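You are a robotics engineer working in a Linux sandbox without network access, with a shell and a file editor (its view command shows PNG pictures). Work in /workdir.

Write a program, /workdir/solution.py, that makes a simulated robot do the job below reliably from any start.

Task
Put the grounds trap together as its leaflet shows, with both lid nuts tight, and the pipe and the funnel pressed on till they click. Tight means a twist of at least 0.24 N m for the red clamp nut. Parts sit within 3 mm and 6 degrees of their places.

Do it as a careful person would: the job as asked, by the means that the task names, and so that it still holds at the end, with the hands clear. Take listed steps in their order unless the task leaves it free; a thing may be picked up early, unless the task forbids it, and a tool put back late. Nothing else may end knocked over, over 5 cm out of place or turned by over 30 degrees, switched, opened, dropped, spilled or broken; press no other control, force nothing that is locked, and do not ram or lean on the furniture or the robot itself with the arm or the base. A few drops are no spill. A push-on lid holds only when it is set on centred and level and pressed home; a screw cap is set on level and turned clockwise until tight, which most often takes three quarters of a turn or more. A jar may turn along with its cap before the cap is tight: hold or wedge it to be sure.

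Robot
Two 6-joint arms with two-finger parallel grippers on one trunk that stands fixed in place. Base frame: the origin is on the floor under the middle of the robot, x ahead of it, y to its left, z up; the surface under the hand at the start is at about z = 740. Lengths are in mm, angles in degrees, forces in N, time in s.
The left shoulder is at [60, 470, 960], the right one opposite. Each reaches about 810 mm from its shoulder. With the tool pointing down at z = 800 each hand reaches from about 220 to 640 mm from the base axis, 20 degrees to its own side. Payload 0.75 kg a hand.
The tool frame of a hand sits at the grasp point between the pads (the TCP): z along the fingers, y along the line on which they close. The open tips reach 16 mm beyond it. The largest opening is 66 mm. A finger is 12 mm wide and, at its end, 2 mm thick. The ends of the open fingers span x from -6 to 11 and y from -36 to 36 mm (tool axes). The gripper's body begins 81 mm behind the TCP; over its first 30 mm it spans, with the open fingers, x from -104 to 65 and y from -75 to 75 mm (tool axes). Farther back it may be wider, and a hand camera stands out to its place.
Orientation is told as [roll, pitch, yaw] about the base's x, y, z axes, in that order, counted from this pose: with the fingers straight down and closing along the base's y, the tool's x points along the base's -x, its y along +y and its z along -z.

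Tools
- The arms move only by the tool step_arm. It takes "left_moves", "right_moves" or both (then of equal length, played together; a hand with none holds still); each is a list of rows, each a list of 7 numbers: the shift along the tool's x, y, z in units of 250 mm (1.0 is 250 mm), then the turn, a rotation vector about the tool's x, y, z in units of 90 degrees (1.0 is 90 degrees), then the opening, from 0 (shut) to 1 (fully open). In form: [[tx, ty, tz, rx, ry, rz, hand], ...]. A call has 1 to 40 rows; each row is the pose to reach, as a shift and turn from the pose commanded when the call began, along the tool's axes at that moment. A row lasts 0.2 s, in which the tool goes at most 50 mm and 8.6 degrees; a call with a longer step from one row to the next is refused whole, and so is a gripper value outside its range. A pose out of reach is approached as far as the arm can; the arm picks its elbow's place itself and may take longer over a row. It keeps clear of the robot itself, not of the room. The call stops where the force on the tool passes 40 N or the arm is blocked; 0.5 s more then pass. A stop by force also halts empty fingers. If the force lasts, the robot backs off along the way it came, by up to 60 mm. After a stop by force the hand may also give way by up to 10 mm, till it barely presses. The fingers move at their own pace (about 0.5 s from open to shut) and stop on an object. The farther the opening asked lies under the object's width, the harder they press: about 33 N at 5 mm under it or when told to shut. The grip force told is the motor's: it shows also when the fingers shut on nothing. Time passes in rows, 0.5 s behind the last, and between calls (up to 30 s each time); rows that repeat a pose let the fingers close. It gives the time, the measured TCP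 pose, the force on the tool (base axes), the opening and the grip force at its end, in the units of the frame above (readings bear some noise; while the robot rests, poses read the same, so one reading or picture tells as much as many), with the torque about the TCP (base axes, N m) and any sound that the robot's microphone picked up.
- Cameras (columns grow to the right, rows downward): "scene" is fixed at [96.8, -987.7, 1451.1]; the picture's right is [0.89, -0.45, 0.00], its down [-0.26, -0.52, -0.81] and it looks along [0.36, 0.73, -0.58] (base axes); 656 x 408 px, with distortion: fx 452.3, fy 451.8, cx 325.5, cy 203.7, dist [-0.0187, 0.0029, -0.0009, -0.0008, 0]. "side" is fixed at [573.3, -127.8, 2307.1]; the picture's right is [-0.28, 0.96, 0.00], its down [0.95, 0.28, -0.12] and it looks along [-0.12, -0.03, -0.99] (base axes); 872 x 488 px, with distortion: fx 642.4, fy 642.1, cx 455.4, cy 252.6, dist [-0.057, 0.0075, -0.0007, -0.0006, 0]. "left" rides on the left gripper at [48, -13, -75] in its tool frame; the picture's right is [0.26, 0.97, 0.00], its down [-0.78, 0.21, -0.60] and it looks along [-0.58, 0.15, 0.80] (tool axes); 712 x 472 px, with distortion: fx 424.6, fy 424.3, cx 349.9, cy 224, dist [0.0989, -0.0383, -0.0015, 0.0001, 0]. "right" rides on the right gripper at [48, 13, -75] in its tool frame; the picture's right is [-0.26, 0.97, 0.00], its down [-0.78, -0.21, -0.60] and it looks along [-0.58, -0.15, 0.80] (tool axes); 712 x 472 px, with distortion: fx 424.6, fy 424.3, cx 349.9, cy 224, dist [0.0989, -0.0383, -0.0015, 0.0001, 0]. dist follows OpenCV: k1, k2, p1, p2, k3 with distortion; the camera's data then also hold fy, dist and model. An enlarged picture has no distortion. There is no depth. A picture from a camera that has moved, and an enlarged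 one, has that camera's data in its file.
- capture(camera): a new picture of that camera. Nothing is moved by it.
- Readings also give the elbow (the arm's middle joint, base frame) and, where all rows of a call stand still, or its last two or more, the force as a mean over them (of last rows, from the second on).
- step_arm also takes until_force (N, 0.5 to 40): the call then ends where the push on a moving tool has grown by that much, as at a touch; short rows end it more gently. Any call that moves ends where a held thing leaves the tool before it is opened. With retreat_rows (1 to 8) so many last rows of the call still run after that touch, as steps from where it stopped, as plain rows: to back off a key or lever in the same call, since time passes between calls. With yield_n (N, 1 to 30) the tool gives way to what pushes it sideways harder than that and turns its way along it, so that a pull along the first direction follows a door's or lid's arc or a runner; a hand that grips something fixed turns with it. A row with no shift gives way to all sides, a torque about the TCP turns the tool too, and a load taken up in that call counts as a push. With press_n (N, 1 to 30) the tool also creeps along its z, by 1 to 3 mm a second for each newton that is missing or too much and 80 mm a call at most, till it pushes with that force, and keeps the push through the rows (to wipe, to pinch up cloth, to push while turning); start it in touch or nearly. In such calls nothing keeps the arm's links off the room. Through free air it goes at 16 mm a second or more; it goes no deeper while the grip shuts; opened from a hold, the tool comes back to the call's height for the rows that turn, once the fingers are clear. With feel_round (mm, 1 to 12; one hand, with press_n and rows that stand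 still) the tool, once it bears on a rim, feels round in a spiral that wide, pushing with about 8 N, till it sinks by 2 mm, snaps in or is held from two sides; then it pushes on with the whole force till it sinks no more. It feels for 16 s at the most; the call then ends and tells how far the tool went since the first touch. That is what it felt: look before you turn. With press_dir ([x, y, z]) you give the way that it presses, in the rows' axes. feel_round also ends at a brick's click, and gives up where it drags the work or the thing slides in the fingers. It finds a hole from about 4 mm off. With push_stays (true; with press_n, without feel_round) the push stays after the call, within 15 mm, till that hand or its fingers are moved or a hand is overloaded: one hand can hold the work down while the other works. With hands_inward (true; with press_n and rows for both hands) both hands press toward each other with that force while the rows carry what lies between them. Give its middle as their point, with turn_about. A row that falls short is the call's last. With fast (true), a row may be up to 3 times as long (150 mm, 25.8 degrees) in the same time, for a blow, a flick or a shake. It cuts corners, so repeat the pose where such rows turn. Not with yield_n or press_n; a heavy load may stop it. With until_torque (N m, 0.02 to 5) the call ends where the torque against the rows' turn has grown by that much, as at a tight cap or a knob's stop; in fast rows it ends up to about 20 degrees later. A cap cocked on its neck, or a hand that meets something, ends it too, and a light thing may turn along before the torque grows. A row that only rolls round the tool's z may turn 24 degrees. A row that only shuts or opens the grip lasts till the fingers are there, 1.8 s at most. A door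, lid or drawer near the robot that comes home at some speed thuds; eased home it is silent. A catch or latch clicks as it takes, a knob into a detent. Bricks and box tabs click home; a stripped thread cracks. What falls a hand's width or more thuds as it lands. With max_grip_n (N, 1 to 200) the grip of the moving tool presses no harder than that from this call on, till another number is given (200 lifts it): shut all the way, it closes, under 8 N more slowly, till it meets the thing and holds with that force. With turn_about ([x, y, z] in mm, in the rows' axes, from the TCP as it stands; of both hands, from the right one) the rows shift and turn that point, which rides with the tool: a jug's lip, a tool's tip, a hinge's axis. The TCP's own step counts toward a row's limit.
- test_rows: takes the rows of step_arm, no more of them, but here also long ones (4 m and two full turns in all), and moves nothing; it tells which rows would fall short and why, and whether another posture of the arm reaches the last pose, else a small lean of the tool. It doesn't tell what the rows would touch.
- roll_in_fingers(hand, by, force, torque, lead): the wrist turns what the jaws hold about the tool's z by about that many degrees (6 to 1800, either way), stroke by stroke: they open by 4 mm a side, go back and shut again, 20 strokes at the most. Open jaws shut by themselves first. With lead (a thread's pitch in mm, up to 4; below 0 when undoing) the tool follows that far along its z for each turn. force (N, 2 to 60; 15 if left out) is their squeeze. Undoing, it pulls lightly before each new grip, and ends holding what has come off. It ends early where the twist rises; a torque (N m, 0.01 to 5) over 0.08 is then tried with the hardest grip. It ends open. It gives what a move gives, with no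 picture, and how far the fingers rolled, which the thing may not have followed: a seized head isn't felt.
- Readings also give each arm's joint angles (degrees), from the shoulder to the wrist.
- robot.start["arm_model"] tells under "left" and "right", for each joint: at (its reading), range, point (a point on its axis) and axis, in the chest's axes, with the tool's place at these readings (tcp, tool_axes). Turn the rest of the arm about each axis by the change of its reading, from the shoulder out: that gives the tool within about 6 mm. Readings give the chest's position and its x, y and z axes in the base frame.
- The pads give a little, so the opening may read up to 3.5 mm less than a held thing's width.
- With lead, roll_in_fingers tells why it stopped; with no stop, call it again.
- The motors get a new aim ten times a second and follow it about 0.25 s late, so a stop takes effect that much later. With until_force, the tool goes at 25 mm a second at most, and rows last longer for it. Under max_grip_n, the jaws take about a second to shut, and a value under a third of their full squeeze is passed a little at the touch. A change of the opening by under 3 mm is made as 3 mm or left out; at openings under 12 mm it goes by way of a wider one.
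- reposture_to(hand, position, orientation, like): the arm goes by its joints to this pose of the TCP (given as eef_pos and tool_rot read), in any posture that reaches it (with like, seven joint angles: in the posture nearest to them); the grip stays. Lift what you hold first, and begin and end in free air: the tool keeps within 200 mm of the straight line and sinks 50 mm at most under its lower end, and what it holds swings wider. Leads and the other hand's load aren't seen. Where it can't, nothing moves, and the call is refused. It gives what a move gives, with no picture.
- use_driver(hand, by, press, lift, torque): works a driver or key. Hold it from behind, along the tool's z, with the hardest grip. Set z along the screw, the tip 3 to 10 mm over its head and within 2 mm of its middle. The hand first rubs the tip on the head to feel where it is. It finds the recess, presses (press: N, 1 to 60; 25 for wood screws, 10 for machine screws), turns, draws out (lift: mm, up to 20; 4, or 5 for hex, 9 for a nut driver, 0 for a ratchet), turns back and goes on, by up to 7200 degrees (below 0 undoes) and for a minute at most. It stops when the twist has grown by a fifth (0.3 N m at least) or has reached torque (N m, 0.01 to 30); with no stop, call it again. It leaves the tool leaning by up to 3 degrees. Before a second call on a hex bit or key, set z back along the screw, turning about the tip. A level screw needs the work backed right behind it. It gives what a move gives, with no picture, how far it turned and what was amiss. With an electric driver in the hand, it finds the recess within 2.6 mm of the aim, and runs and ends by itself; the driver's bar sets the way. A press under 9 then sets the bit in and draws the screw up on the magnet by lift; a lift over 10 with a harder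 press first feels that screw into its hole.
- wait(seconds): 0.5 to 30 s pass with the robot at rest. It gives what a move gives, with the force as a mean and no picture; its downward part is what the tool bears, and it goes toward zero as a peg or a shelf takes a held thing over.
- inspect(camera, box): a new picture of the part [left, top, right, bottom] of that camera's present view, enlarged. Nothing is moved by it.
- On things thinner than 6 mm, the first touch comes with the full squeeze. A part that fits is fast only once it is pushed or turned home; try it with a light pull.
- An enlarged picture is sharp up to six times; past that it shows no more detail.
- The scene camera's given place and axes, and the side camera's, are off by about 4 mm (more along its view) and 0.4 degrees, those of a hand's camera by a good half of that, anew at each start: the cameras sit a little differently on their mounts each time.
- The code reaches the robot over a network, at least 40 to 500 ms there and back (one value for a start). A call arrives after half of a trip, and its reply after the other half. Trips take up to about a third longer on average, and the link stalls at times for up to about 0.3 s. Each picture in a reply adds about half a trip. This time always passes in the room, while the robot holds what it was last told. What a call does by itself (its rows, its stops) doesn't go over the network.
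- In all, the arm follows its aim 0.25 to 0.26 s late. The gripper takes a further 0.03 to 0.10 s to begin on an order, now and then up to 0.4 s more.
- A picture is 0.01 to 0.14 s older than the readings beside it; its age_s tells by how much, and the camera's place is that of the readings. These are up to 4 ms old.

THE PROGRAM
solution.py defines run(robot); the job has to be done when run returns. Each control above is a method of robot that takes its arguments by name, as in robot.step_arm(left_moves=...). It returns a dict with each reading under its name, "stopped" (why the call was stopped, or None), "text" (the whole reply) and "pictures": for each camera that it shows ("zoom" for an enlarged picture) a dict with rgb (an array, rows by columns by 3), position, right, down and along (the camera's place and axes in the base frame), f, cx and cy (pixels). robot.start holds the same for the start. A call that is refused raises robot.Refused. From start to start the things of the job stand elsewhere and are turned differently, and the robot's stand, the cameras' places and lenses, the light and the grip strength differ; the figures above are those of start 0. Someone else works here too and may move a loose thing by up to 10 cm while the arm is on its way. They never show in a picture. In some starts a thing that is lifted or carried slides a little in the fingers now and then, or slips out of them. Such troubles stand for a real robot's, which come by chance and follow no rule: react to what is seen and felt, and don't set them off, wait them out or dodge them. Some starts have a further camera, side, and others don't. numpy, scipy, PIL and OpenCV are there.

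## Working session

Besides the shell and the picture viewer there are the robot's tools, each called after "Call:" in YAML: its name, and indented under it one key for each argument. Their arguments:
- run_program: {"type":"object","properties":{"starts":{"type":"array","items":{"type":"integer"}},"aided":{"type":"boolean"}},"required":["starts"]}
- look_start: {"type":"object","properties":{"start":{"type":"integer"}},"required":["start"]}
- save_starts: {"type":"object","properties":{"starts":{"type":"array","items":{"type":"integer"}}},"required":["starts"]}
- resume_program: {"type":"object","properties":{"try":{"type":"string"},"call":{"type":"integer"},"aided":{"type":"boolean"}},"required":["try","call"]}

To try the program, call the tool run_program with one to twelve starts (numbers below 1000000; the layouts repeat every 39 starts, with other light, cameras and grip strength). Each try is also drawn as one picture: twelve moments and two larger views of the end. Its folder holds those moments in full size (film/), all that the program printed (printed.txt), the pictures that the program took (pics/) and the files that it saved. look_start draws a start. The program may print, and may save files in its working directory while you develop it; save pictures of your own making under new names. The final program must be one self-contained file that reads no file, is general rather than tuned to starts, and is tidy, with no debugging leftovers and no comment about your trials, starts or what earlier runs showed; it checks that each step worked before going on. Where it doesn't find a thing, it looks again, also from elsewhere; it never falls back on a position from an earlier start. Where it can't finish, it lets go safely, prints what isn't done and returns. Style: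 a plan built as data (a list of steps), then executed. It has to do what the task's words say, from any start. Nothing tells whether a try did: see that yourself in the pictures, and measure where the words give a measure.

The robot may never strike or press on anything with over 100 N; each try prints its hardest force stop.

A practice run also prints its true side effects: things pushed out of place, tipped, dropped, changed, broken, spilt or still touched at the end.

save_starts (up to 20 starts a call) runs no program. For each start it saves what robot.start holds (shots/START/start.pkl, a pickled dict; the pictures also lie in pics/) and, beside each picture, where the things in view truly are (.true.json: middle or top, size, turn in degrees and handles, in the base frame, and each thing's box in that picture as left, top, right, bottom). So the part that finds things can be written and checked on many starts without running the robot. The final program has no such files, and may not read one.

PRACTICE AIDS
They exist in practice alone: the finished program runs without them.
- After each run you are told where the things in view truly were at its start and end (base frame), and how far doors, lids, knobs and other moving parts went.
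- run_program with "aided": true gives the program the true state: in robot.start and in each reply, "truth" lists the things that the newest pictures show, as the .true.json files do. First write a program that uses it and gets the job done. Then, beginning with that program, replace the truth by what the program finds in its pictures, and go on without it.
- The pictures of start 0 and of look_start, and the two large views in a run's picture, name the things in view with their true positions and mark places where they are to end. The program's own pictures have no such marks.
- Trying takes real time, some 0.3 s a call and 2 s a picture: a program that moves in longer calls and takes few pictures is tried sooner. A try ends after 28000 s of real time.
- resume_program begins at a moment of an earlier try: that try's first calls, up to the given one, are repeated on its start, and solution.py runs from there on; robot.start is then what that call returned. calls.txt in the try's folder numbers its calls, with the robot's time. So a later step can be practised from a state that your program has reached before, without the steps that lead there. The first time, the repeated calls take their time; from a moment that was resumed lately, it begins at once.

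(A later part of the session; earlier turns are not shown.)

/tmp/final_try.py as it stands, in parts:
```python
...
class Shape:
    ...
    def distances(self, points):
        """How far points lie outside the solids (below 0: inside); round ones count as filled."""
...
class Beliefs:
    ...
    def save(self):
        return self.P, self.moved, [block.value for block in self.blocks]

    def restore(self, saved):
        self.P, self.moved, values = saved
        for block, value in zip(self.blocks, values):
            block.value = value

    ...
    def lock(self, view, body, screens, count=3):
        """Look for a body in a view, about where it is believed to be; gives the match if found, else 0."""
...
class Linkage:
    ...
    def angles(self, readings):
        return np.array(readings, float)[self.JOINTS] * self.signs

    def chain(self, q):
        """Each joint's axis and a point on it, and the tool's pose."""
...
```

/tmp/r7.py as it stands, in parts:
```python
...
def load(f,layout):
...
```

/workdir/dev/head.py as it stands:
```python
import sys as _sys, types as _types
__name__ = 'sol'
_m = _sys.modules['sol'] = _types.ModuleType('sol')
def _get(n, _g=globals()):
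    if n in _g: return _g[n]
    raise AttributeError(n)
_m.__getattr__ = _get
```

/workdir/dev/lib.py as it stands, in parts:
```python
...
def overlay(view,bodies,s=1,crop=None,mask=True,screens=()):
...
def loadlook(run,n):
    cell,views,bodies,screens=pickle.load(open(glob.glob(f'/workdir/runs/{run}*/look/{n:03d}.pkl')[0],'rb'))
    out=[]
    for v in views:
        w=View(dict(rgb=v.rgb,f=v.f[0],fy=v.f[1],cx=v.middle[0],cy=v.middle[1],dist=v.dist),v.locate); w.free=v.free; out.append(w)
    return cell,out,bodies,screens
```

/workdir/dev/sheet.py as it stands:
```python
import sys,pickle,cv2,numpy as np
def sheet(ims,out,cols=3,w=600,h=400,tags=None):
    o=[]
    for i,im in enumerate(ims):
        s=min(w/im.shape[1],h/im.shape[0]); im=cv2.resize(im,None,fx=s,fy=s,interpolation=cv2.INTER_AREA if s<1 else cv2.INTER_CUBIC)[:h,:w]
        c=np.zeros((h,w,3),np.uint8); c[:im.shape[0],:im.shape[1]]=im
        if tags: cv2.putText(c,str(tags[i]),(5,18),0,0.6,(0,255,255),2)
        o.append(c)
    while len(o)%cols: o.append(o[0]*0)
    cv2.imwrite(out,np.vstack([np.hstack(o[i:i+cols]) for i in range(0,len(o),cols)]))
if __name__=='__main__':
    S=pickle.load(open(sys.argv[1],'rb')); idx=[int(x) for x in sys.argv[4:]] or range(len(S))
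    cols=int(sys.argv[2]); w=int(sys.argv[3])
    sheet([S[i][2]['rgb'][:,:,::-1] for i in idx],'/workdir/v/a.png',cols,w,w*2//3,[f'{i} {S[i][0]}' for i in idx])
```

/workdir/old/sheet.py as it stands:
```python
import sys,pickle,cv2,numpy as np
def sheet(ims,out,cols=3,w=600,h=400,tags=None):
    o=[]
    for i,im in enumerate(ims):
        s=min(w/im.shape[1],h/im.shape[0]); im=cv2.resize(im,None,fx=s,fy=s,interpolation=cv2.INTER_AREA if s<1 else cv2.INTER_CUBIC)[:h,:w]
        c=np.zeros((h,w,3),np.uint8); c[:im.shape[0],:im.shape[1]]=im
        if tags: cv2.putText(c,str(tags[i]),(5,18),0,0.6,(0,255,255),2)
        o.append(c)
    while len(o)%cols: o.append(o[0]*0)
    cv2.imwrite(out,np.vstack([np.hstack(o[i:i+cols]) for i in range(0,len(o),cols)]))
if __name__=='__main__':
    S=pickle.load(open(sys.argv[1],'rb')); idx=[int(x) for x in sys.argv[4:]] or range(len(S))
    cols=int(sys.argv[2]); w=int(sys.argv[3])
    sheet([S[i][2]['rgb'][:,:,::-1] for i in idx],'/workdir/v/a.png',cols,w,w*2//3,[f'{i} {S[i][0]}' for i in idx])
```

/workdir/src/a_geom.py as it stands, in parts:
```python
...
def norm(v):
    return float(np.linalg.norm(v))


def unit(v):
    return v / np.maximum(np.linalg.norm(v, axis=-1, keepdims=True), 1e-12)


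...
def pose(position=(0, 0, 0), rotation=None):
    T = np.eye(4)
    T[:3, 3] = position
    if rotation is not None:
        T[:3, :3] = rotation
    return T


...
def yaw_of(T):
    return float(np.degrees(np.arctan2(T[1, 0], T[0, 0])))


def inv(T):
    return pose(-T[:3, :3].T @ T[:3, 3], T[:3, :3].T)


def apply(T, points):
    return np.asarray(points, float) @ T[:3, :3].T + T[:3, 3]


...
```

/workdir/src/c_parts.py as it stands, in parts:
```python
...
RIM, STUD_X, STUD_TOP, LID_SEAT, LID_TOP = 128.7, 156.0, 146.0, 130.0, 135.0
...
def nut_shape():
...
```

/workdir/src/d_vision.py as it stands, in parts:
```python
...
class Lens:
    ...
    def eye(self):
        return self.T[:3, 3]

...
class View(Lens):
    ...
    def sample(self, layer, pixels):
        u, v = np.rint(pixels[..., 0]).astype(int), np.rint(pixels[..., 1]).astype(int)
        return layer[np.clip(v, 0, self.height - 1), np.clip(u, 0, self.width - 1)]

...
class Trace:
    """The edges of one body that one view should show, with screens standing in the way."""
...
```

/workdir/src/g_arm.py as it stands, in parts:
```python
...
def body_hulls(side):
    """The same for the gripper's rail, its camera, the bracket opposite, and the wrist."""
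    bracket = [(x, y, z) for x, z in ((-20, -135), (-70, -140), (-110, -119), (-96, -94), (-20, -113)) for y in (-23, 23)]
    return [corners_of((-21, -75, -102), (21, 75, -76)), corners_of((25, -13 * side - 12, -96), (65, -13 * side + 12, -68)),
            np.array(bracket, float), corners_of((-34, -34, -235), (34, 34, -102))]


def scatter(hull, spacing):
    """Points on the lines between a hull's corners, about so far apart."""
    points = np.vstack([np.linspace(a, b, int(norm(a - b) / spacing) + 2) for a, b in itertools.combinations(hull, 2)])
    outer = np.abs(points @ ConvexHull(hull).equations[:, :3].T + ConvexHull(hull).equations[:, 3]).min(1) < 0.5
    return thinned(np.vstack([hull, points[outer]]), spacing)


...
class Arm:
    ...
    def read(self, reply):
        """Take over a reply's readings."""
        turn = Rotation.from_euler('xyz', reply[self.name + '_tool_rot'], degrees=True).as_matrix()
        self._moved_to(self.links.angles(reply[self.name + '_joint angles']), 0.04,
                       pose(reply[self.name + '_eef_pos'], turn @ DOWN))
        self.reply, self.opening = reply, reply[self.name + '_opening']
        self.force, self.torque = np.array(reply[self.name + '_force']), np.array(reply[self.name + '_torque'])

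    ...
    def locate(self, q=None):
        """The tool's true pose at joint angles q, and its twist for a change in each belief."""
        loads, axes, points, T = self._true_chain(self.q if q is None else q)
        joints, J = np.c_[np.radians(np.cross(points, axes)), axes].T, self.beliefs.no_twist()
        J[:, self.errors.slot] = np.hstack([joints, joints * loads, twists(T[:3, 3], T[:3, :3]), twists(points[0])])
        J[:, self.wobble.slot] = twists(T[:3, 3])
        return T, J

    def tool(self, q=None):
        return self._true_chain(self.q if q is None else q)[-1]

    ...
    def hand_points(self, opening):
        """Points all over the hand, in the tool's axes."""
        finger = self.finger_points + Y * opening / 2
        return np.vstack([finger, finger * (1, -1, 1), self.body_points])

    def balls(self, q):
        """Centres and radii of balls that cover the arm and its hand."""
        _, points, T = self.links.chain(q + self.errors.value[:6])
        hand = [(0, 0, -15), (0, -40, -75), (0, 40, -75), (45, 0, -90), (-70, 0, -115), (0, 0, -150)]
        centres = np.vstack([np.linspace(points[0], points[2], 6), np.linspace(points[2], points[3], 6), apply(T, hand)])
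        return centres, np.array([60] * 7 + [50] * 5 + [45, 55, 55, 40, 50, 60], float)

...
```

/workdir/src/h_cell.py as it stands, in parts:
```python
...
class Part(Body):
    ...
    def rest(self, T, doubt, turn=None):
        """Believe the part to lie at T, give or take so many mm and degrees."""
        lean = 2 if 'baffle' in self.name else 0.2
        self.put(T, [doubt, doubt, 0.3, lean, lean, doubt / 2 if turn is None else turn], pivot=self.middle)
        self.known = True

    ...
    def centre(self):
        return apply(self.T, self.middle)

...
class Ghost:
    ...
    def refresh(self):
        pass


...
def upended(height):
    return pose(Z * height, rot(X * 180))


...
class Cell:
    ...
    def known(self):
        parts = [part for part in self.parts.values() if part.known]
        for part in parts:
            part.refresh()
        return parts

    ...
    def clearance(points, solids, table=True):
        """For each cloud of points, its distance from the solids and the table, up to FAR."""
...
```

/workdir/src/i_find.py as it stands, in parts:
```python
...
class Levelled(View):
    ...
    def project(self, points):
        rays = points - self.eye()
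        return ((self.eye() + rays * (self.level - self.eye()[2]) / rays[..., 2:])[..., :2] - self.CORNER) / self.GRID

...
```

```bash
cd /workdir && cat runs/047_start2062/dbg.txt | cut -c1-230; ls runs/047_start2062/look runs/047_start2062/pics | grep 'jpg\|png' | tr '\n' ' '; cat runs/047_start2062/calls.txt | tail -22 | tr '\n' ';'
```

```text
[104] restored left [0.1 0.1 0. ] 0.0
[104] restored right [ 0.1 -0.1  0.1] 0.0
[104] == checkpoint step fall_test t=296 pics 27
[104] lay first nut 11.506964179541288 [ 400.  -332.   756.2]
[106] look 0.1s first  0.66(194) d1.0/0.0
[110] grasp first nut right 8 12 miss [-0.4 -0.4 -0.8 -0.1  0.2  0. ] open 32.7 cost 13.0
[115] put down False [ 0.8  0.1 -0.5  0.1 -0.2 -0.2] F [-2.5 -0.4  4.1]
[119]   try first nut [ 398.6 -332.2] -90 match 0.71 seen 162
[119]   try first nut [ 398.6 -340.2] 0 match 0.45 seen 185
[119]   try first nut [ 388.5 -316.5] -75 match 0.69 seen 162
[119]   try first nut [ 408.6 -316.5] -105 match 0.68 seen 162
[120]   try first nut [ 398.2 -329.9] 92 match 0.55 seen 162
[120] REFOUND first nut [ 398.7 -337.9  756.2] [ 0. -1. -0.] was [ 400.8 -339.5  756.2] [-0. -1.  0.] [([517.0, 466.0, 748.0], 0), ([399.0, -333.0, 757.0], 90)]
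[122] look 0.2s first  0.64(185) d0.6/0.1
[124] look 0.1s first  0.66(185) d0.1/0.1
[124] lay first nut 13.694878257657408 [ 425. -340.  756.]
[126] look 0.1s first  0.62(240) d0.4/0.0
[129] grasp first nut right 9 0 miss [-0.6 -0.7 -0.6 -0.4  0.2 -0.1] open 32.5 cost 14.7
[133] put down False [ 1.  -0.5 -0.8 -0.2 -0.1 -0.3] F [-2.3 -0.2  2.4]
[137]   try first nut [ 424.8 -341.2] 0 match 0.89 seen 187
[137]   try first nut [ 448.8 -341.2] 180 match 0.00 seen 165
[137]   try first nut [ 416.8 -364.1] 60 match 0.00 seen 163
[137]   try first nut [ 431.1 -347.6] -45 match 0.00 seen 170
[138]   try first nut [ 424.6 -339.8] 0 match 0.66 seen 187
[138] REFOUND first nut [ 425.  -340.2  747.7] [ 0. -0.  1.] was [ 426.  -340.5  748.3] [-0. -0. -1.] [([517.0, 466.0, 748.0], 0), ([426.0, -334.0, 748.0], 180)]
[140] look 0.3s first  0.57(176) d1.3/0.0
[142] look 0.2s first  0.59(171) d0.5/0.0
[145] look 0.2s first  0.48(200) d0.3/0.0
[150] grasp first nut right 0 7 miss [ 1.3  0.3  1.4  0.1 -0.2 -0.2] open 32.2 cost 6.4
[151] FETCHED first nut [ 0.  0. -1.]
[154] put down True [ 0.8 -0.8 -0.6 -0.2 -0.  -0.4] F [-1.6 -1.4 -0.4]
[160]   try first nut [ 425.1 -337.4] 0 match 0.89 seen 188
[160]   try first nut [ 449.1 -341.4] 180 match 0.00 seen 166
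[160]   try first nut [ 401.1 -341.4] 0 match 0.00 seen 166
[160]   try first nut [ 417.1 -364.3] 60 match 0.00 seen 163
[161]   try first nut [ 425.2 -339.7] -0 match 0.66 seen 187
[161] REFOUND first nut [ 425.5 -339.9  747.7] [-0. -0.  1.] was [ 424.8 -342.1  747.2] [-0. -0.  1.] [([517.0, 466.0, 748.0], 0), ([427.0, -334.0, 748.0], 180)]
[163] look 0.2s first  0.56(174) d0.9/0.0
[165] look 0.1s first  0.64(171) d0.4/0.1
[165] == checkpoint step fall_test t=417 pics 42
[165] lay funnel 12.174232245494167 [260.  399.2 756.1]
[167] look 0.0s funnel 0.00(0) d0.0/0.0
[170] look 0.2s funnel 0.90(416) d1.2/0.1
[172] TROUBLE Traceback (most recent call last):
  File "solution.py", line 2963, in carry_out
    step(cell, *[cell.parts[part]] if part else [])
    ~~~~^^^^^^^^^^^^^^^^^^^^^^^^^^^^^^^^^^^^^^^^^^^
  File "solution.py", line 2949, in fall_test
    lay(cell, part, side)
    ~~~^^^^^^^^^^^^^^^^^^
  File "solution.py", line 2931, in lay
    if take(cell, part, grip_costs(cell, part, spots[k]).min(2)):
       ~~~~^^^^^^^^^^^^^^^^^^^^^^^^^^^^^^^^^^^^^^^^^^^^^^^^^^^^^
  File "solution.py", line 1961, in take
    arm.move(backed(grasp, 32), tolerance=2.5)
    ~~~~~~~~^^^^^^^^^^^^^^^^^^^^^^^^^^^^^^^^^^
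  File "solution.py", line 1181, in move
    self.glide(self.path_to(goal, step))
    ~~~~~~~~~~^^^^^^^^^^^^^^^^^^^^^^^^^^
  File "solution.py", line 1176, in glide
    raise Trouble(f'the {self.name} arm was stopped: {stopped}')
sol.Trouble: the left arm was stopped: stopped in row 3 (left hand): the force on the tool passed its limit at 53 N (the readings are from after the stop); the commanded pose is now the measured one

[175] END t=440 pics 44 cpu 9
106.jpg 122.jpg 124.jpg 126.jpg 140.jpg 142.jpg 145.jpg 163.jpg 165.jpg 167.jpg 170.jpg 133_right.png 135_right.png 149_right.png 150_zoom.png 153_zoom.png 155_zoom.png 157_right.png 169_right.png 170_zoom.png 172_zoom.png 175_zoom.png 178_right.png 194_right.png 195_zoom.png 197_zoom.png 199_zoom.png 202_left.png 205_zoom.png 154 400.1 s step_arm;155 401.4 s step_arm;156 404.2 s step_arm;157 405.1 s reposture_to;158 408.5 s step_arm;159 410.1 s step_arm;160 410.3 s capture;161 411.2 s inspect;162 414.5 s step_arm;163 414.6 s inspect;164 417.1 s step_arm;165 417.2 s inspect;166 421.9 s step_arm;167 422.1 s capture;168 425.6 s step_arm;169 428.4 s step_arm;170 428.5 s inspect;171 431.6 s step_arm;172 432.7 s step_arm;173 435.6 s step_arm;174 436.6 s reposture_to;175 440.1 s step_arm;
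```

View /workdir/runs/047_start2062/film.png

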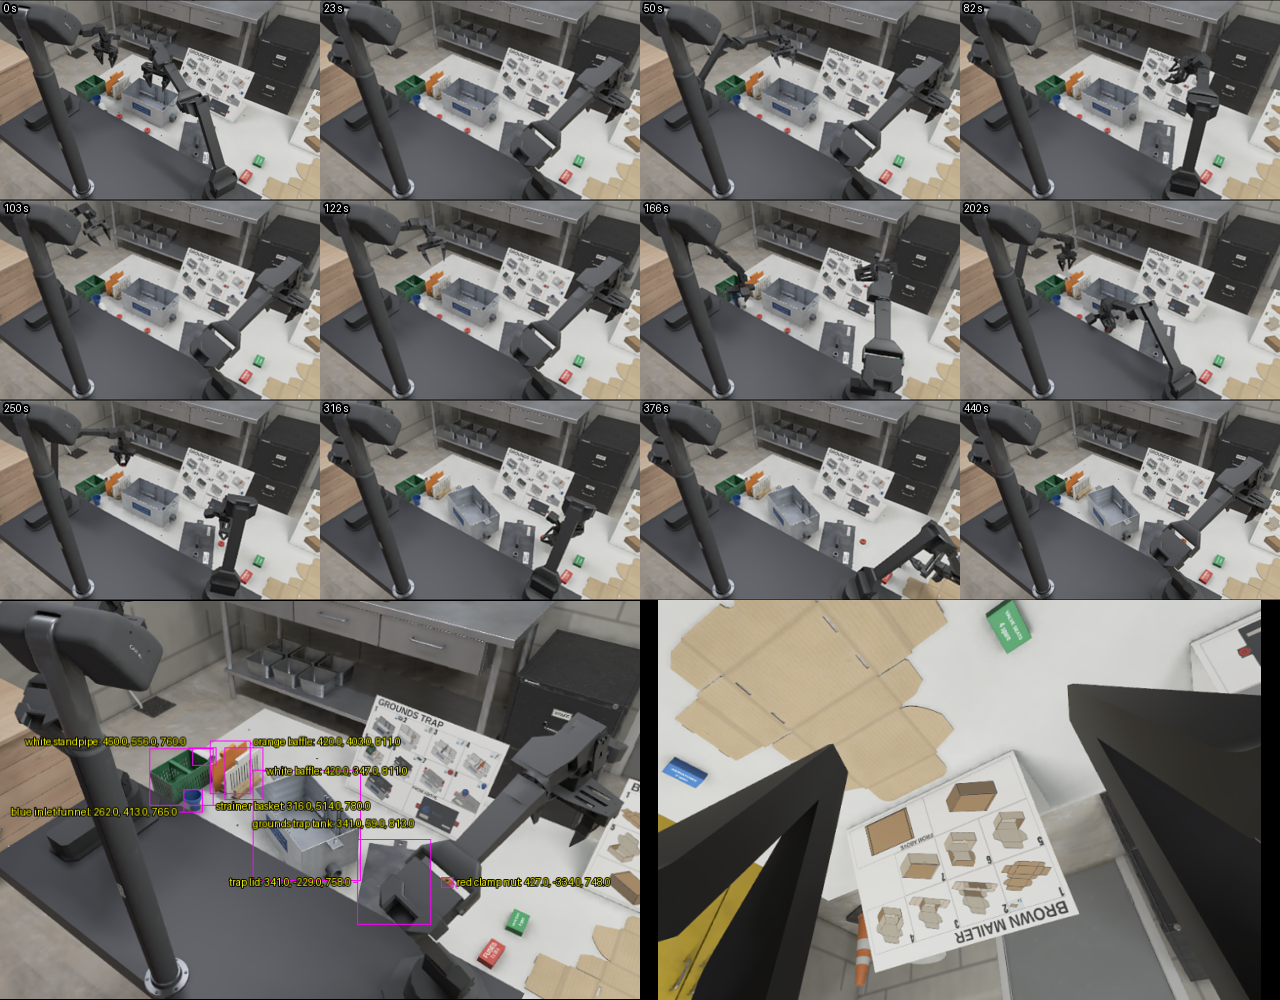

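```bash
cd /workdir && cat > /tmp/a.py <<'E'
exec(open('/workdir/dev/lib.py').read())
L=pickle.load(open('/workdir/runs/047_start2062/log.pkl','rb'))[0]
cell,views,bodies,screens=loadlook('047_start2062',170)
arm=cell.arms['left']
for n,name,kw,r in L:
    if 165<=n<=174:
        print(n,name,{k:(len(v) if 'moves' in k else v) for k,v in kw.items() if 'moves' in k},r['stopped'],r['left_eef_pos'],r['left_tool_rot'],r['left_force'],r['left_torque'],r['left_joint angles'],r.get('heard'))
        if name=='step_arm' and 'left_moves' in kw:
            q=arm.links.angles(r['left_joint angles']); T=arm.tool(q); P=apply(T,arm.hand_points(66))
            print('   ',T[:3,3],T[:3,2],T[:3,0],{getattr(b,'name',k):round(float(cell.clearance(P,[b],False)),1) for k,b in [*cell.fixtures.items(),*[(0,p) for p in cell.known()]] if cell.clearance(P,[b],False)<39}, 'lowest',P[:,2].min())
            c,rad=arm.balls(q); print('   links',arm.links.chain(q)[1].round().tolist())
E
timeout 100 python3 /tmp/a.py | cut -c1-300; ls runs/047_start2062/film
```

```text
00_0s.png
01_23s.png
02_50s.png
03_82s.png
04_103s.png
05_122s.png
06_166s.png
07_202s.png
08_250s.png
09_316s.png
10_376s.png
11_440s.pngTraceback (most recent call last):
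  File "/tmp/a.py", line 7, in <module>
    print(n,name,{k:(len(v) if 'moves' in k else v) for k,v in kw.items() if 'moves' in k},r['stopped'],r['left_eef_pos'],r['left_tool_rot'],r['left_force'],r['left_torque'],r['left_joint angles'],r.get('heard'))
                                                                                                        ~^^^^^^^^^^^^^^^^
KeyError: 'left_eef_pos'
```

```bash
cd /workdir && sed -i 's/if 165<=n<=174:/if 165<=n<=174 and "left_eef_pos" in r:/' /tmp/a.py; timeout 100 python3 /tmp/a.py | cut -c1-300
```

```text
166 step_arm {'left_moves': 16} None [278.9, 379.7, 846.6] [-1.8, 40.4, -78.2] [0.9, -0.2, 0.1] [0.1, 0.03, 0.04] [40.6, 16.4, 0.0, 124.4, -22.5, 75.4, -24.1] None
    [279.86 371.5  839.36] [-0.16  0.6  -0.79] [-0.2   0.76  0.62] {'tank': 4.3, 'orange baffle': 25.4, 'white baffle': 5.6} lowest 827.0161509094739
   links [[60.0, 470.0, 960.0], [60.0, 470.0, 960.0], [168.0, 378.0, 1231.0], [312.0, 254.0, 999.0], [312.0, 254.0, 999.0], [312.0, 254.0, 999.0]]
168 step_arm {'right_moves': 13} None [278.9, 379.7, 846.6] [-1.8, 40.4, -78.3] [0.8, -1.3, -0.3] [0.04, 0.04, 0.04] [40.6, 16.3, 0.0, 124.4, -22.5, 75.4, -24.1] None
169 step_arm {'left_moves': 10} None [243.2, 309.0, 952.5] [-26.8, 57.2, -136.4] [-0.4, 0.6, -0.3] [-0.02, 0.05, 0.04] [67.4, 12.8, 0.0, 116.5, -33.5, 103.2, -45.5] None
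    [240.99 303.6  942.96] [ 0.22  0.82 -0.52] [0.37 0.42 0.83] {} lowest 907.4192091791656
   links [[60.0, 470.0, 960.0], [60.0, 470.0, 960.0], [108.0, 355.0, 1239.0], [197.0, 141.0, 1049.0], [197.0, 141.0, 1049.0], [197.0, 141.0, 1049.0]]
171 step_arm {'left_moves': 10} None [280.8, 377.9, 852.1] [-2.2, 39.6, -79.3] [-7.5, 8.8, 17.4] [-3.06, -1.03, -0.66] [40.6, 15.3, 0.0, 124.2, -22.4, 75.8, -25.5] None
    [281.53 369.81 844.85] [-0.15  0.59 -0.79] [-0.19  0.77  0.61] {'tank': 4.4, 'orange baffle': 27.4, 'white baffle': 10.1} lowest 832.2253195389777
   links [[60.0, 470.0, 960.0], [60.0, 470.0, 960.0], [164.0, 381.0, 1234.0], [312.0, 254.0, 1006.0], [312.0, 254.0, 1006.0], [312.0, 254.0, 1006.0]]
172 step_arm {'left_moves': 5} stopped in row 3 (left hand): the force on the tool passed its limit at 53 N (the readings are from after the stop); the commanded pose is now the measured one [282.3, 379.9, 844.4] [-0.9, 37.3, -79.3] [-1.1, 1.5, 0.1] [-0.1, -0.03, 0.0] [40.1, 14.7, 0.0, 125.9, -22.9,
    [283.46 370.84 837.51] [-0.13  0.56 -0.82] [-0.2   0.8   0.57] {'tank': 5.0, 'orange baffle': 23.1, 'white baffle': 6.8, 'funnel': 37.7} lowest 824.5280809115729
   links [[60.0, 470.0, 960.0], [60.0, 470.0, 960.0], [162.0, 384.0, 1235.0], [308.0, 261.0, 1003.0], [308.0, 261.0, 1003.0], [308.0, 261.0, 1003.0]]
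173 step_arm {'left_moves': 11} None [290.9, 342.6, 897.7] [-1.1, 37.5, -79.3] [0.2, -0.6, -2.3] [-0.06, -0.05, -0.03] [43.7, 11.9, 0.0, 116.2, -19.8, 84.8, -27.5] None
    [292.11 333.73 890.76] [-0.13  0.56 -0.82] [-0.19  0.8   0.58] {'white baffle': 34.2} lowest 878.0046532316412
   links [[60.0, 470.0, 960.0], [60.0, 470.0, 960.0], [147.0, 387.0, 1241.0], [318.0, 224.0, 1056.0], [318.0, 224.0, 1056.0], [318.0, 224.0, 1056.0]]
174 reposture_to {} None [291.1, 342.4, 898.0] [-1.0, 37.5, -79.2] [0.1, -0.6, 0.4] [0.03, 0.02, 0.01] [43.8, 11.9, 0.0, 116.2, -19.9, 84.8, -27.5] None
```

```bash
cd /workdir && cat > /tmp/a.py <<'E'
exec(open('/workdir/dev/lib.py').read())
L=pickle.load(open('/workdir/runs/047_start2062/log.pkl','rb'))[0]
cell,views,bodies,screens=loadlook('047_start2062',170)
arm=cell.arms['left']; tank=cell.tank; cell.known()
print(tank.T[:3,3],yaw_of(tank.T), 'stud',apply(tank.T,[(-STUD_X,0,STUD_TOP)]))
dense=np.vstack([scatter(h,3) for h in body_hulls(arm.side)])
for n,name,kw,r in L:
    if n in (166,171,172):
        q=arm.links.angles(r['left_joint angles']); T=arm.tool(q)
        for b in (tank,cell.parts['white baffle']):
            d=b.shape.distances(apply(inv(b.T),apply(T,dense))); k=d.argmin()
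            print(n,b.name,d[k].round(1),'tool',dense[k],'base',apply(T,dense[k]),'local',apply(inv(b.T),apply(T,dense[k])))
        if n==171:
            F,M=np.array(r['left_force']),np.array(r['left_torque'])*1000
            p=np.cross(F,M)/(F@F); print('line of force',[(T[:3,3]+p+s*unit(F)).round().tolist() for s in (0,40,80,120)],[apply(inv(T),T[:3,3]+p+s*unit(F)).round().tolist() for s in (0,40,80,120)])
        if n==166:
            for s in range(0,70,8):
                P=apply(T@pose(Z*s),dense); Q=apply(T@pose(Z*s),arm.hand_points(66)); print(s,[ (round(float(cell.clearance(P,[b],False)),1),round(float(cell.clearance(Q,[b],False)),1)) for b in (tank,cell.parts['white baffle'])])
E
timeout 100 python3 /tmp/a.py | cut -c1-300
```

```text
[344.6   54.48 740.43] -115.06404560965855 stud [[410.81 196.38 885.8 ]]
166 tank 0.7 tool [-110.      5.75 -119.  ] base [327.05 218.49 864.96] local [-140.63  -85.26  125.17]
166 white baffle 32.2 tool [-21.  75. -76.] base [368.93 329.73 885.88] local [-11.85  58.25 133.4 ]
0 [(0.7, 4.3), (32.2, 5.6)]
8 [(5.6, 7.9), (25.7, 2.8)]
16 [(10.6, 12.0), (19.0, 1.1)]
24 [(15.5, 16.5), (12.7, 2.0)]
32 [(20.5, 21.3), (6.6, 3.9)]
40 [(25.5, 26.1), (4.8, 5.9)]
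48 [(30.4, 31.0), (8.6, 8.7)]
56 [(35.4, 35.9), (5.9, 8.1)]
64 [(40.0, 40.0), (5.0, 6.0)]
171 tank 4.0 tool [-110.      8.62 -119.  ] base [329.04 217.12 872.46] local [-140.19  -82.87  132.68]
171 white baffle 35.0 tool [-21.  75. -76.] base [369.99 327.23 891.8 ] local [-14.46  57.2  139.28]
line of force [[309.0, 236.0, 924.0], [295.0, 253.0, 958.0], [281.0, 270.0, 991.0], [266.0, 287.0, 1024.0]] [[-60.0, -6.0, -146.0], [-24.0, -16.0, -160.0], [12.0, -26.0, -174.0], [48.0, -37.0, -189.0]]
172 tank 4.0 tool [-110.      5.75 -119.  ] base [325.66 218.16 872.2 ] local [-139.71  -86.38  132.41]
172 white baffle 32.6 tool [-21.  75. -76.] base [370.13 329.18 888.44] local [-12.44  57.06 135.96]
```

```bash
cd /workdir && cat > /tmp/a.py <<'E'
exec(open('/workdir/dev/lib.py').read())
ims=[]
def ringcol(view,T,r,z):
    a=np.arange(12)*np.pi/6; px=view.project(apply(T,np.c_[r*np.cos(a),r*np.sin(a),0*a+z])); return np.median(view.sample(view.tones,px),0)[1:]
for run,n in [('047_start2062',k) for k in (106,122,124,126,140,142,145,163,165)]:
    cell,views,bodies,screens=loadlook(run,n); nut=bodies[0]; nut.shape=nut_shape(); v=views[0]; T0=nut.locate()[0]; out=[]
    for T in (T0,T0@upended(16)):
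        s=cell.beliefs.save(); nut.rest(T,8,4); m=cell.beliefs.lock(v,nut,screens); tr=Trace(v,nut,screens)
        facing=unit(v.eye()-nut.T[:3,3])@nut.T[:3,2]
        c=ringcol(v,nut.T,6.4,16*(facing>0))-ringcol(v,nut.T,13,16 if facing>0 else 5.7)
        out.append('up %.1f facing %.2f m %.2f seen %.0f merit %.0f brass %.2f'%(nut.T[2,2],facing,m,tr.seen,(m-.4)*tr.seen,c@(-1,1)))
        if n in (124,140,145):
            p=v.project(nut.centre()[None])[0].astype(int); r=int(30*v.f[0]/norm(v.eye()-nut.centre()))
            ims.append(overlay(v,[nut],200/r,(max(p[0]-r,0),max(p[1]-r,0),p[0]+r,p[1]+r),False))
        cell.beliefs.restore(s); v.refresh()
    print(n,' || '.join(out))
sheet(ims,'/workdir/v/a.png',3,400,400)
E
timeout 100 python3 /tmp/a.py | cut -c1-300
```

```text
106 up 1.0 facing 0.88 m 0.65 seen 194 merit 49 brass -0.00 || up -1.0 facing -0.86 m 0.00 seen 243 merit -97 brass -0.01
122 up -0.0 facing 0.80 m 0.65 seen 180 merit 45 brass 0.00 || up 0.0 facing -0.77 m 0.45 seen 225 merit 12 brass 0.00
124 up -0.0 facing 0.79 m 0.67 seen 182 merit 49 brass -0.00 || up 0.0 facing -0.76 m 0.50 seen 219 merit 22 brass -0.00
126 up -0.0 facing -0.92 m 0.62 seen 240 merit 54 brass 0.32 || up 0.0 facing 0.94 m 0.54 seen 200 merit 29 brass 0.32
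140 up 1.0 facing 0.60 m 0.63 seen 177 merit 41 brass 0.31 || up -1.0 facing -0.57 m 0.75 seen 213 merit 74 brass 0.34
142 up 1.0 facing 0.60 m 0.66 seen 176 merit 46 brass 0.32 || up -1.0 facing -0.56 m 0.74 seen 211 merit 71 brass 0.33
145 up 1.0 facing 0.95 m 0.48 seen 200 merit 17 brass 0.34 || up -1.0 facing -0.94 m 0.67 seen 231 merit 62 brass 0.31
163 up 1.0 facing 0.59 m 0.62 seen 177 merit 39 brass 0.31 || up -1.0 facing -0.56 m 0.71 seen 217 merit 67 brass 0.34
165 up 1.0 facing 0.59 m 0.67 seen 175 merit 47 brass 0.33 || up -1.0 facing -0.56 m 0.71 seen 207 merit 63 brass 0.33
```

View /workdir/v/a.png

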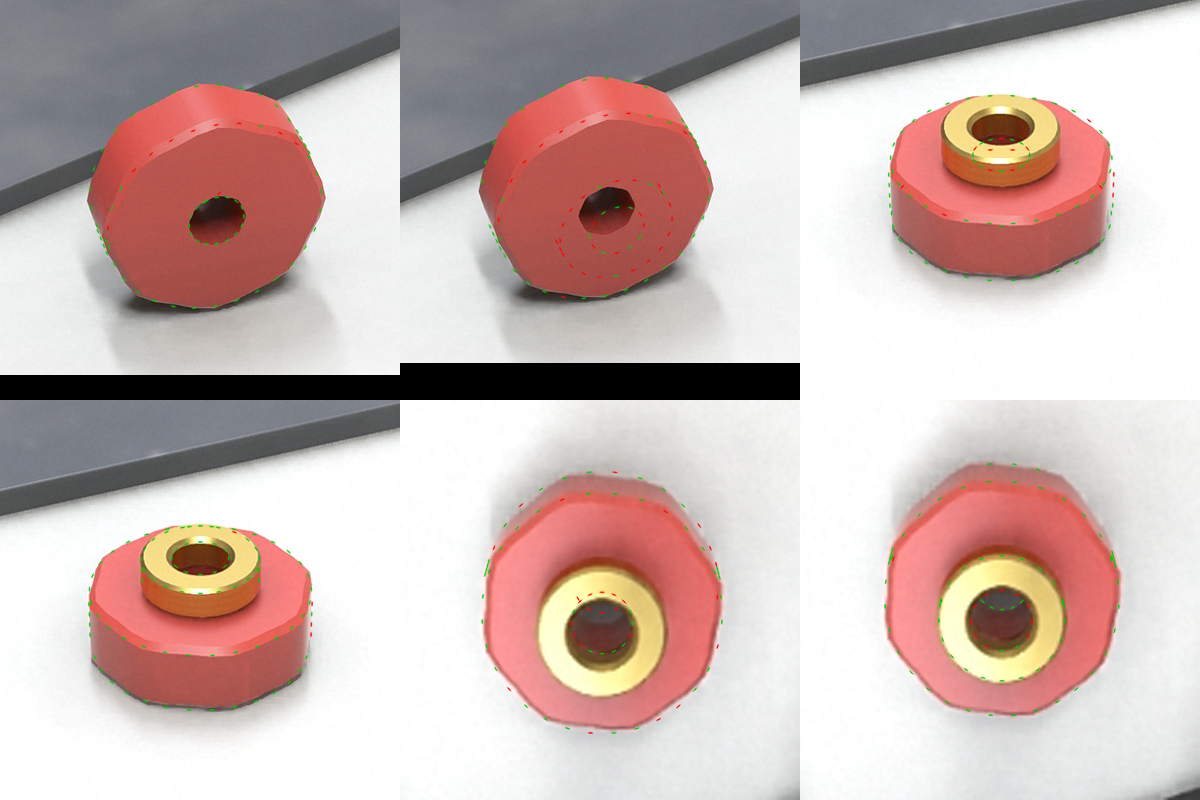

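```bash
cd /workdir; ls src; grep -n "def sightings" -A75 src/*.py | cut -c1-170 | sed 's/^src\/[a-z_]*.py.//' 
```

```text
a_geom.py
b_shape.py
c_parts.py
d_vision.py
e_belief.py
f_kin.py
g_arm.py
h_cell.py
i_find.py
j_hand.py
k_tank.py
m_steps.py
56:def sightings(cell, view, part, floor, count=4):
57-    """Poses on a level floor in which the edges of a part agree best with a view."""
58-    radius = norm(part.high[:2])
59-    plan = Levelled(view, floor + (np.median(part.points[:, 2]) if radius > 50 else 20))
60-    if plan.free.sum() < 500:
61-        return []
62-    blur = 2 + int(radius > 50)
63-    places = plan.squares(150) if part.tint is None else plan.patches(part.tint, radius ** 2 / 3)
64-    span, found = int((80 if part.tint is None else 0.6 * radius) / blur / plan.GRID) + 1, []
65-    for place, laying in itertools.product(places, part.layings(min(700 / radius, 15))):
66-        T = shifted(laying, (*place, floor))
67-        trace = Trace(plan, Ghost(part.shape, T))
68-        some = slice(None, None, len(trace.points) // 120 + 1)
69-        score = plan.sweep(trace.pixels[some], trace.normals[some], trace.lengths[some], span, blur)
70-        v, u = np.unravel_index(score.argmax(), score.shape)
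71-        found.append((score[v, u], shifted(T, np.array([u - span, v - span, 0]) * blur * plan.GRID)))
72-    poses = []
73-    for _, T in sorted(found, key=lambda entry: -entry[0])[:150]:
74-        fresh = all(norm(apply(T, part.middle) - apply(other, part.middle)) > 12 or abs(T[:3, 2] @ other[:3, 2]) < 0.8
75-                    for other in poses)
76-        if len(poses) < count and fresh and may_lie(cell, part, T) and (part.tint or colour_fits(view, part, T)):
77-            poses.append(T)
78-    return poses
79-
80-
81-def colour_fits(view, part, T):
82-    """Whether the orange baffle shows its tint at T, and a part without a tint none."""
83-    pixels = view.project(apply(T, 0.6 * part.points + 0.4 * part.middle))
84-    colours = view.sample(view.tones, pixels[view.shows(pixels)])[:, 1:]
85-    if not len(colours):
86-        return False
87-    if part.name == 'orange baffle':
88-        return np.median(colours @ part.tint) > norm(part.tint) ** 2 / 2
89-    return part.tint is not None or np.median(np.linalg.norm(colours, axis=1)) < (0.11 if part.round else 0.18)
90-
91-
92-def try_poses(cell, view, part, poses, doubt):
93-    """Believe in that one of the poses which a view bears out best, if any does; gives its lead over the next."""
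94-    beliefs, results = cell.beliefs, []
95-    start = beliefs.save()
96-    for T in poses:
97-        part.rest(T, doubt, 4)
98-        match = beliefs.lock(view, part, cell.screens())
99-        seen = Trace(view, part, cell.screens()).seen
100-        dbg('  try', part.name, T[:2, 3], '%.0f' % yaw_of(T), 'match %.2f seen %.0f' % (match, seen))
101-        borne_out = match > part.sure and seen > 4 * norm(part.high[:2])
102-        if borne_out and may_lie(cell, part, part.T) and colour_fits(view, part, part.T):
103-            results.append(((match - part.sure + 0.02) * seen, beliefs.save()))
104-        beliefs.restore(start)
105-    results.sort(key=lambda entry: -entry[0])
106-    part.known = bool(results)
107-    if results:
108-        beliefs.restore(results[0][1])
109-    part.refresh()
110-    view.refresh()
111-    return results[0][0] - max([0] + [merit for merit, _ in results[1:]]) if results else 0
112-
113-
114-def spot(cell, camera, view, part, doubt):
115-    """Look for a part in a view, and make sure of it in an enlarged one; from elsewhere if it is white or far off."""
116-    floors = [TABLE] + [TABLE + LID_TOP] * (cell.lid.fitted and part.tint is not None)
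117-    if not try_poses(cell, view, part, [T for floor in floors for T in sightings(cell, view, part, floor)], doubt):
118-        return
119-    half_turn = [part.T @ flat(0, 0, 0, 180)] if len(part.turns) == 1 else []
120-    if not half_turn:
121-        if part.tint is None or camera in cell.cameras:
122-            arm = min(cell.arms.values(), key=lambda arm: norm(arm.links.shoulder - part.centre()))
123-            cell.park(arm.other)
124-            cell.watch(arm, [part], anew=True)
125-            camera = arm.name
126-        view, = cell.views([camera], part.corners())
127-    part.known = try_poses(cell, view, part, [part.T] + half_turn, doubt) > (12 if half_turn else 5 if part.tint else 25)
128-
129-
130-def stations(cell, near):
131-    """Cameras to search with, one after the other; hand cameras are brought over a part of the bench."""
```

```bash
cd /workdir; cat src/i_find.py
```

```text
# ----------------------------------------------------------------------------------------------
# Finding parts whose place isn't known
# ----------------------------------------------------------------------------------------------

class Levelled(View):
    """A view redrawn as a plan of the level at some height: what lies there keeps its shape anywhere."""

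    CORNER, SIZE, GRID = np.array([140.0, -800.0]), (340, 780), 2.0

    def __init__(self, view, height):
        self.level = height
        grid = np.stack(np.meshgrid(*map(np.arange, self.SIZE)), -1) * self.GRID + self.CORNER
        pixels = view.project(np.dstack([grid, np.full(grid.shape[:2], height)]))
        rgb = cv2.remap(cv2.GaussianBlur(view.rgb, (0, 0), 0.6), pixels.astype(np.float32), None, cv2.INTER_LINEAR)
        super().__init__({'rgb': rgb, 'f': 250, 'cx': 0, 'cy': 0}, lambda: (view.T, None))
        self.free, self.grain = view.shows(pixels).astype(np.uint8), view.grain

    def project(self, points):
        rays = points - self.eye()
        return ((self.eye() + rays * (self.level - self.eye()[2]) / rays[..., 2:])[..., :2] - self.CORNER) / self.GRID

    def shows(self, pixels):
        return np.ones(pixels.shape[:-1], bool)

    def patches(self, tint, least):
        """The middles of the patches of a colour that cover at least so many square mm."""
        seen = self.tones[self.free > 0]
        colour = self.tones[..., 1:] - np.median(seen[seen[:, 0] >= np.median(seen[:, 0])], axis=0)[1:]
        along = colour @ unit(np.array(tint))
        mask = (along > 0.45 * norm(tint)) & (along > 0.93 * np.linalg.norm(colour, axis=2)) & (self.free > 0)
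        mask = cv2.morphologyEx(mask.astype(np.uint8), cv2.MORPH_CLOSE, np.ones((5, 5), np.uint8))
        _, _, stats, middles = cv2.connectedComponentsWithStats(mask)
        return middles[1:][stats[1:, cv2.CC_STAT_AREA] * self.GRID ** 2 > least] * self.GRID + self.CORNER

    def squares(self, size):
        """The middles of the squares of a grid that the view reaches into."""
        places = np.argwhere(self.free)[::20, ::-1] * self.GRID + self.CORNER
        return np.unique(np.rint(places / size), axis=0) * size


def may_lie(cell, part, T):
    """Whether a part can rest at T: on the bench or the lid, and off the other parts."""
    points = apply(T, 0.8 * part.points + 0.2 * part.middle)
    points[:, 2] = part.corners(T)[:, 2].min() + 2
    others = [other for other in cell.known() if other.name not in (part.name, 'standpipe') and other.holder is not part]
    others += [body for name, body in cell.fixtures.items() if name != ('rack' if 'baffle' in part.name else part.name)]
    if points[0, 2] > TABLE + RIM:
        borne = cell.clearance(points.mean(0, keepdims=True) - 5 * Z, [cell.lid]) < 0
    else:
        borne = cell.bench is None or cell.on_bench(points, -45).all()
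    return borne and cell.clearance(points, others, table=False) > 0


def sightings(cell, view, part, floor, count=4):
    """Poses on a level floor in which the edges of a part agree best with a view."""
    radius = norm(part.high[:2])
    plan = Levelled(view, floor + (np.median(part.points[:, 2]) if radius > 50 else 20))
    if plan.free.sum() < 500:
        return []
    blur = 2 + int(radius > 50)
    places = plan.squares(150) if part.tint is None else plan.patches(part.tint, radius ** 2 / 3)
    span, found = int((80 if part.tint is None else 0.6 * radius) / blur / plan.GRID) + 1, []
    for place, laying in itertools.product(places, part.layings(min(700 / radius, 15))):
        T = shifted(laying, (*place, floor))
        trace = Trace(plan, Ghost(part.shape, T))
        some = slice(None, None, len(trace.points) // 120 + 1)
        score = plan.sweep(trace.pixels[some], trace.normals[some], trace.lengths[some], span, blur)
        v, u = np.unravel_index(score.argmax(), score.shape)
        found.append((score[v, u], shifted(T, np.array([u - span, v - span, 0]) * blur * plan.GRID)))
    poses = []
    for _, T in sorted(found, key=lambda entry: -entry[0])[:150]:
        fresh = all(norm(apply(T, part.middle) - apply(other, part.middle)) > 12 or abs(T[:3, 2] @ other[:3, 2]) < 0.8
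                    for other in poses)
        if len(poses) < count and fresh and may_lie(cell, part, T) and (part.tint or colour_fits(view, part, T)):
            poses.append(T)
    return poses


def colour_fits(view, part, T):
    """Whether the orange baffle shows its tint at T, and a part without a tint none."""
    pixels = view.project(apply(T, 0.6 * part.points + 0.4 * part.middle))
    colours = view.sample(view.tones, pixels[view.shows(pixels)])[:, 1:]
    if not len(colours):
        return False
    if part.name == 'orange baffle':
        return np.median(colours @ part.tint) > norm(part.tint) ** 2 / 2
    return part.tint is not None or np.median(np.linalg.norm(colours, axis=1)) < (0.11 if part.round else 0.18)


def try_poses(cell, view, part, poses, doubt):
    """Believe in that one of the poses which a view bears out best, if any does; gives its lead over the next."""
    beliefs, results = cell.beliefs, []
    start = beliefs.save()
    for T in poses:
        part.rest(T, doubt, 4)
        match = beliefs.lock(view, part, cell.screens())
        seen = Trace(view, part, cell.screens()).seen
        dbg('  try', part.name, T[:2, 3], '%.0f' % yaw_of(T), 'match %.2f seen %.0f' % (match, seen))
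        borne_out = match > part.sure and seen > 4 * norm(part.high[:2])
        if borne_out and may_lie(cell, part, part.T) and colour_fits(view, part, part.T):
            results.append(((match - part.sure + 0.02) * seen, beliefs.save()))
        beliefs.restore(start)
    results.sort(key=lambda entry: -entry[0])
    part.known = bool(results)
    if results:
        beliefs.restore(results[0][1])
    part.refresh()
    view.refresh()
    return results[0][0] - max([0] + [merit for merit, _ in results[1:]]) if results else 0


def spot(cell, camera, view, part, doubt):
    """Look for a part in a view, and make sure of it in an enlarged one; from elsewhere if it is white or far off."""
    floors = [TABLE] + [TABLE + LID_TOP] * (cell.lid.fitted and part.tint is not None)
    if not try_poses(cell, view, part, [T for floor in floors for T in sightings(cell, view, part, floor)], doubt):
        return
    half_turn = [part.T @ flat(0, 0, 0, 180)] if len(part.turns) == 1 else []
    if not half_turn:
        if part.tint is None or camera in cell.cameras:
            arm = min(cell.arms.values(), key=lambda arm: norm(arm.links.shoulder - part.centre()))
            cell.park(arm.other)
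            cell.watch(arm, [part], anew=True)
            camera = arm.name
        view, = cell.views([camera], part.corners())
    part.known = try_poses(cell, view, part, [part.T] + half_turn, doubt) > (12 if half_turn else 5 if part.tint else 25)


def stations(cell, near):
    """Cameras to search with, one after the other; hand cameras are brought over a part of the bench."""
    targets = [(480, -90), (480, 140), (420, 400), (420, -330), (270, 170), (270, -90), (290, 450), (600, 300), (330, -520)]
    targets = [np.array([x, y, TABLE]) for x, y in targets]
    if near is not None:
        targets = [near] + sorted(targets, key=lambda target: norm(target - near))
    for turn, elevations in enumerate(((75, 85), (50, 60))):
        for target in targets:
            for arm in sorted(cell.arms.values(), key=lambda arm: norm(arm.links.shoulder - target) * (1 - 2 * turn)):
                options = [] if arm.held else cell.vantages(arm, target, (400, 440), elevations)
                options = [q for q in options if arm.tool(q)[2, 3] > TABLE + 220]
                if options and (cell.bench is None or cell.on_bench(target, -60)):
                    cell.park(arm.other)
                    arm.asked = OPEN
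                    efforts = np.linalg.norm((options - arm.parked) * (1, 1, 1, 1, 1, 0.3), axis=1)
                    cell.travel(arm, options[np.argmin(efforts + 10 * cell.whim * cell.dice.random(len(options)))])
                    yield arm.name
                    break
        for arm in cell.arms.values():
            cell.park(arm)
        yield from cell.cameras


def find_rack(cell, camera):
    """The white baffle stands in the rack next to the orange one; the two give the bench's frame."""
    orange, white = cell.parts['orange baffle'], cell.parts['white baffle']
    beside = [flat(*apply(orange.T, X * side * RACK_PITCH)[:2], orange.T[2, 3], yaw_of(orange.T)) for side in (-1, 1)]
    view, = cell.views([camera], np.vstack([white.corners(T) for T in beside]))
    white.known = try_poses(cell, view, white, beside, 3) > 20
    if white.known:
        across = orange.T[:3, 0] * np.sign((orange.centre() - white.centre()) @ orange.T[:3, 0])
        cell.set_bench(flat(*white.T[:2, 3], TABLE, np.degrees(np.arctan2(-across[0], across[1]))))


def search(cell, parts, near=None, doubt=8):
    """Look from one place after the other till all the parts are found."""
    for part in parts:
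        part.known = False
    for camera in stations(cell, near) if parts else ():
        view, = cell.views([camera])
        for part in parts:
            if not part.known and part.name != 'white baffle':
                spot(cell, camera, view, part, doubt)
            elif not part.known and cell.parts['orange baffle'].known:
                find_rack(cell, camera)
        for part in parts:
            part.known = part.known and bool(may_lie(cell, part, part.T))
        if all(part.known for part in parts):
            break
    if not all(part.known for part in parts):
        raise Trouble('could not find the ' + ', the '.join(part.name for part in parts if not part.known))
```

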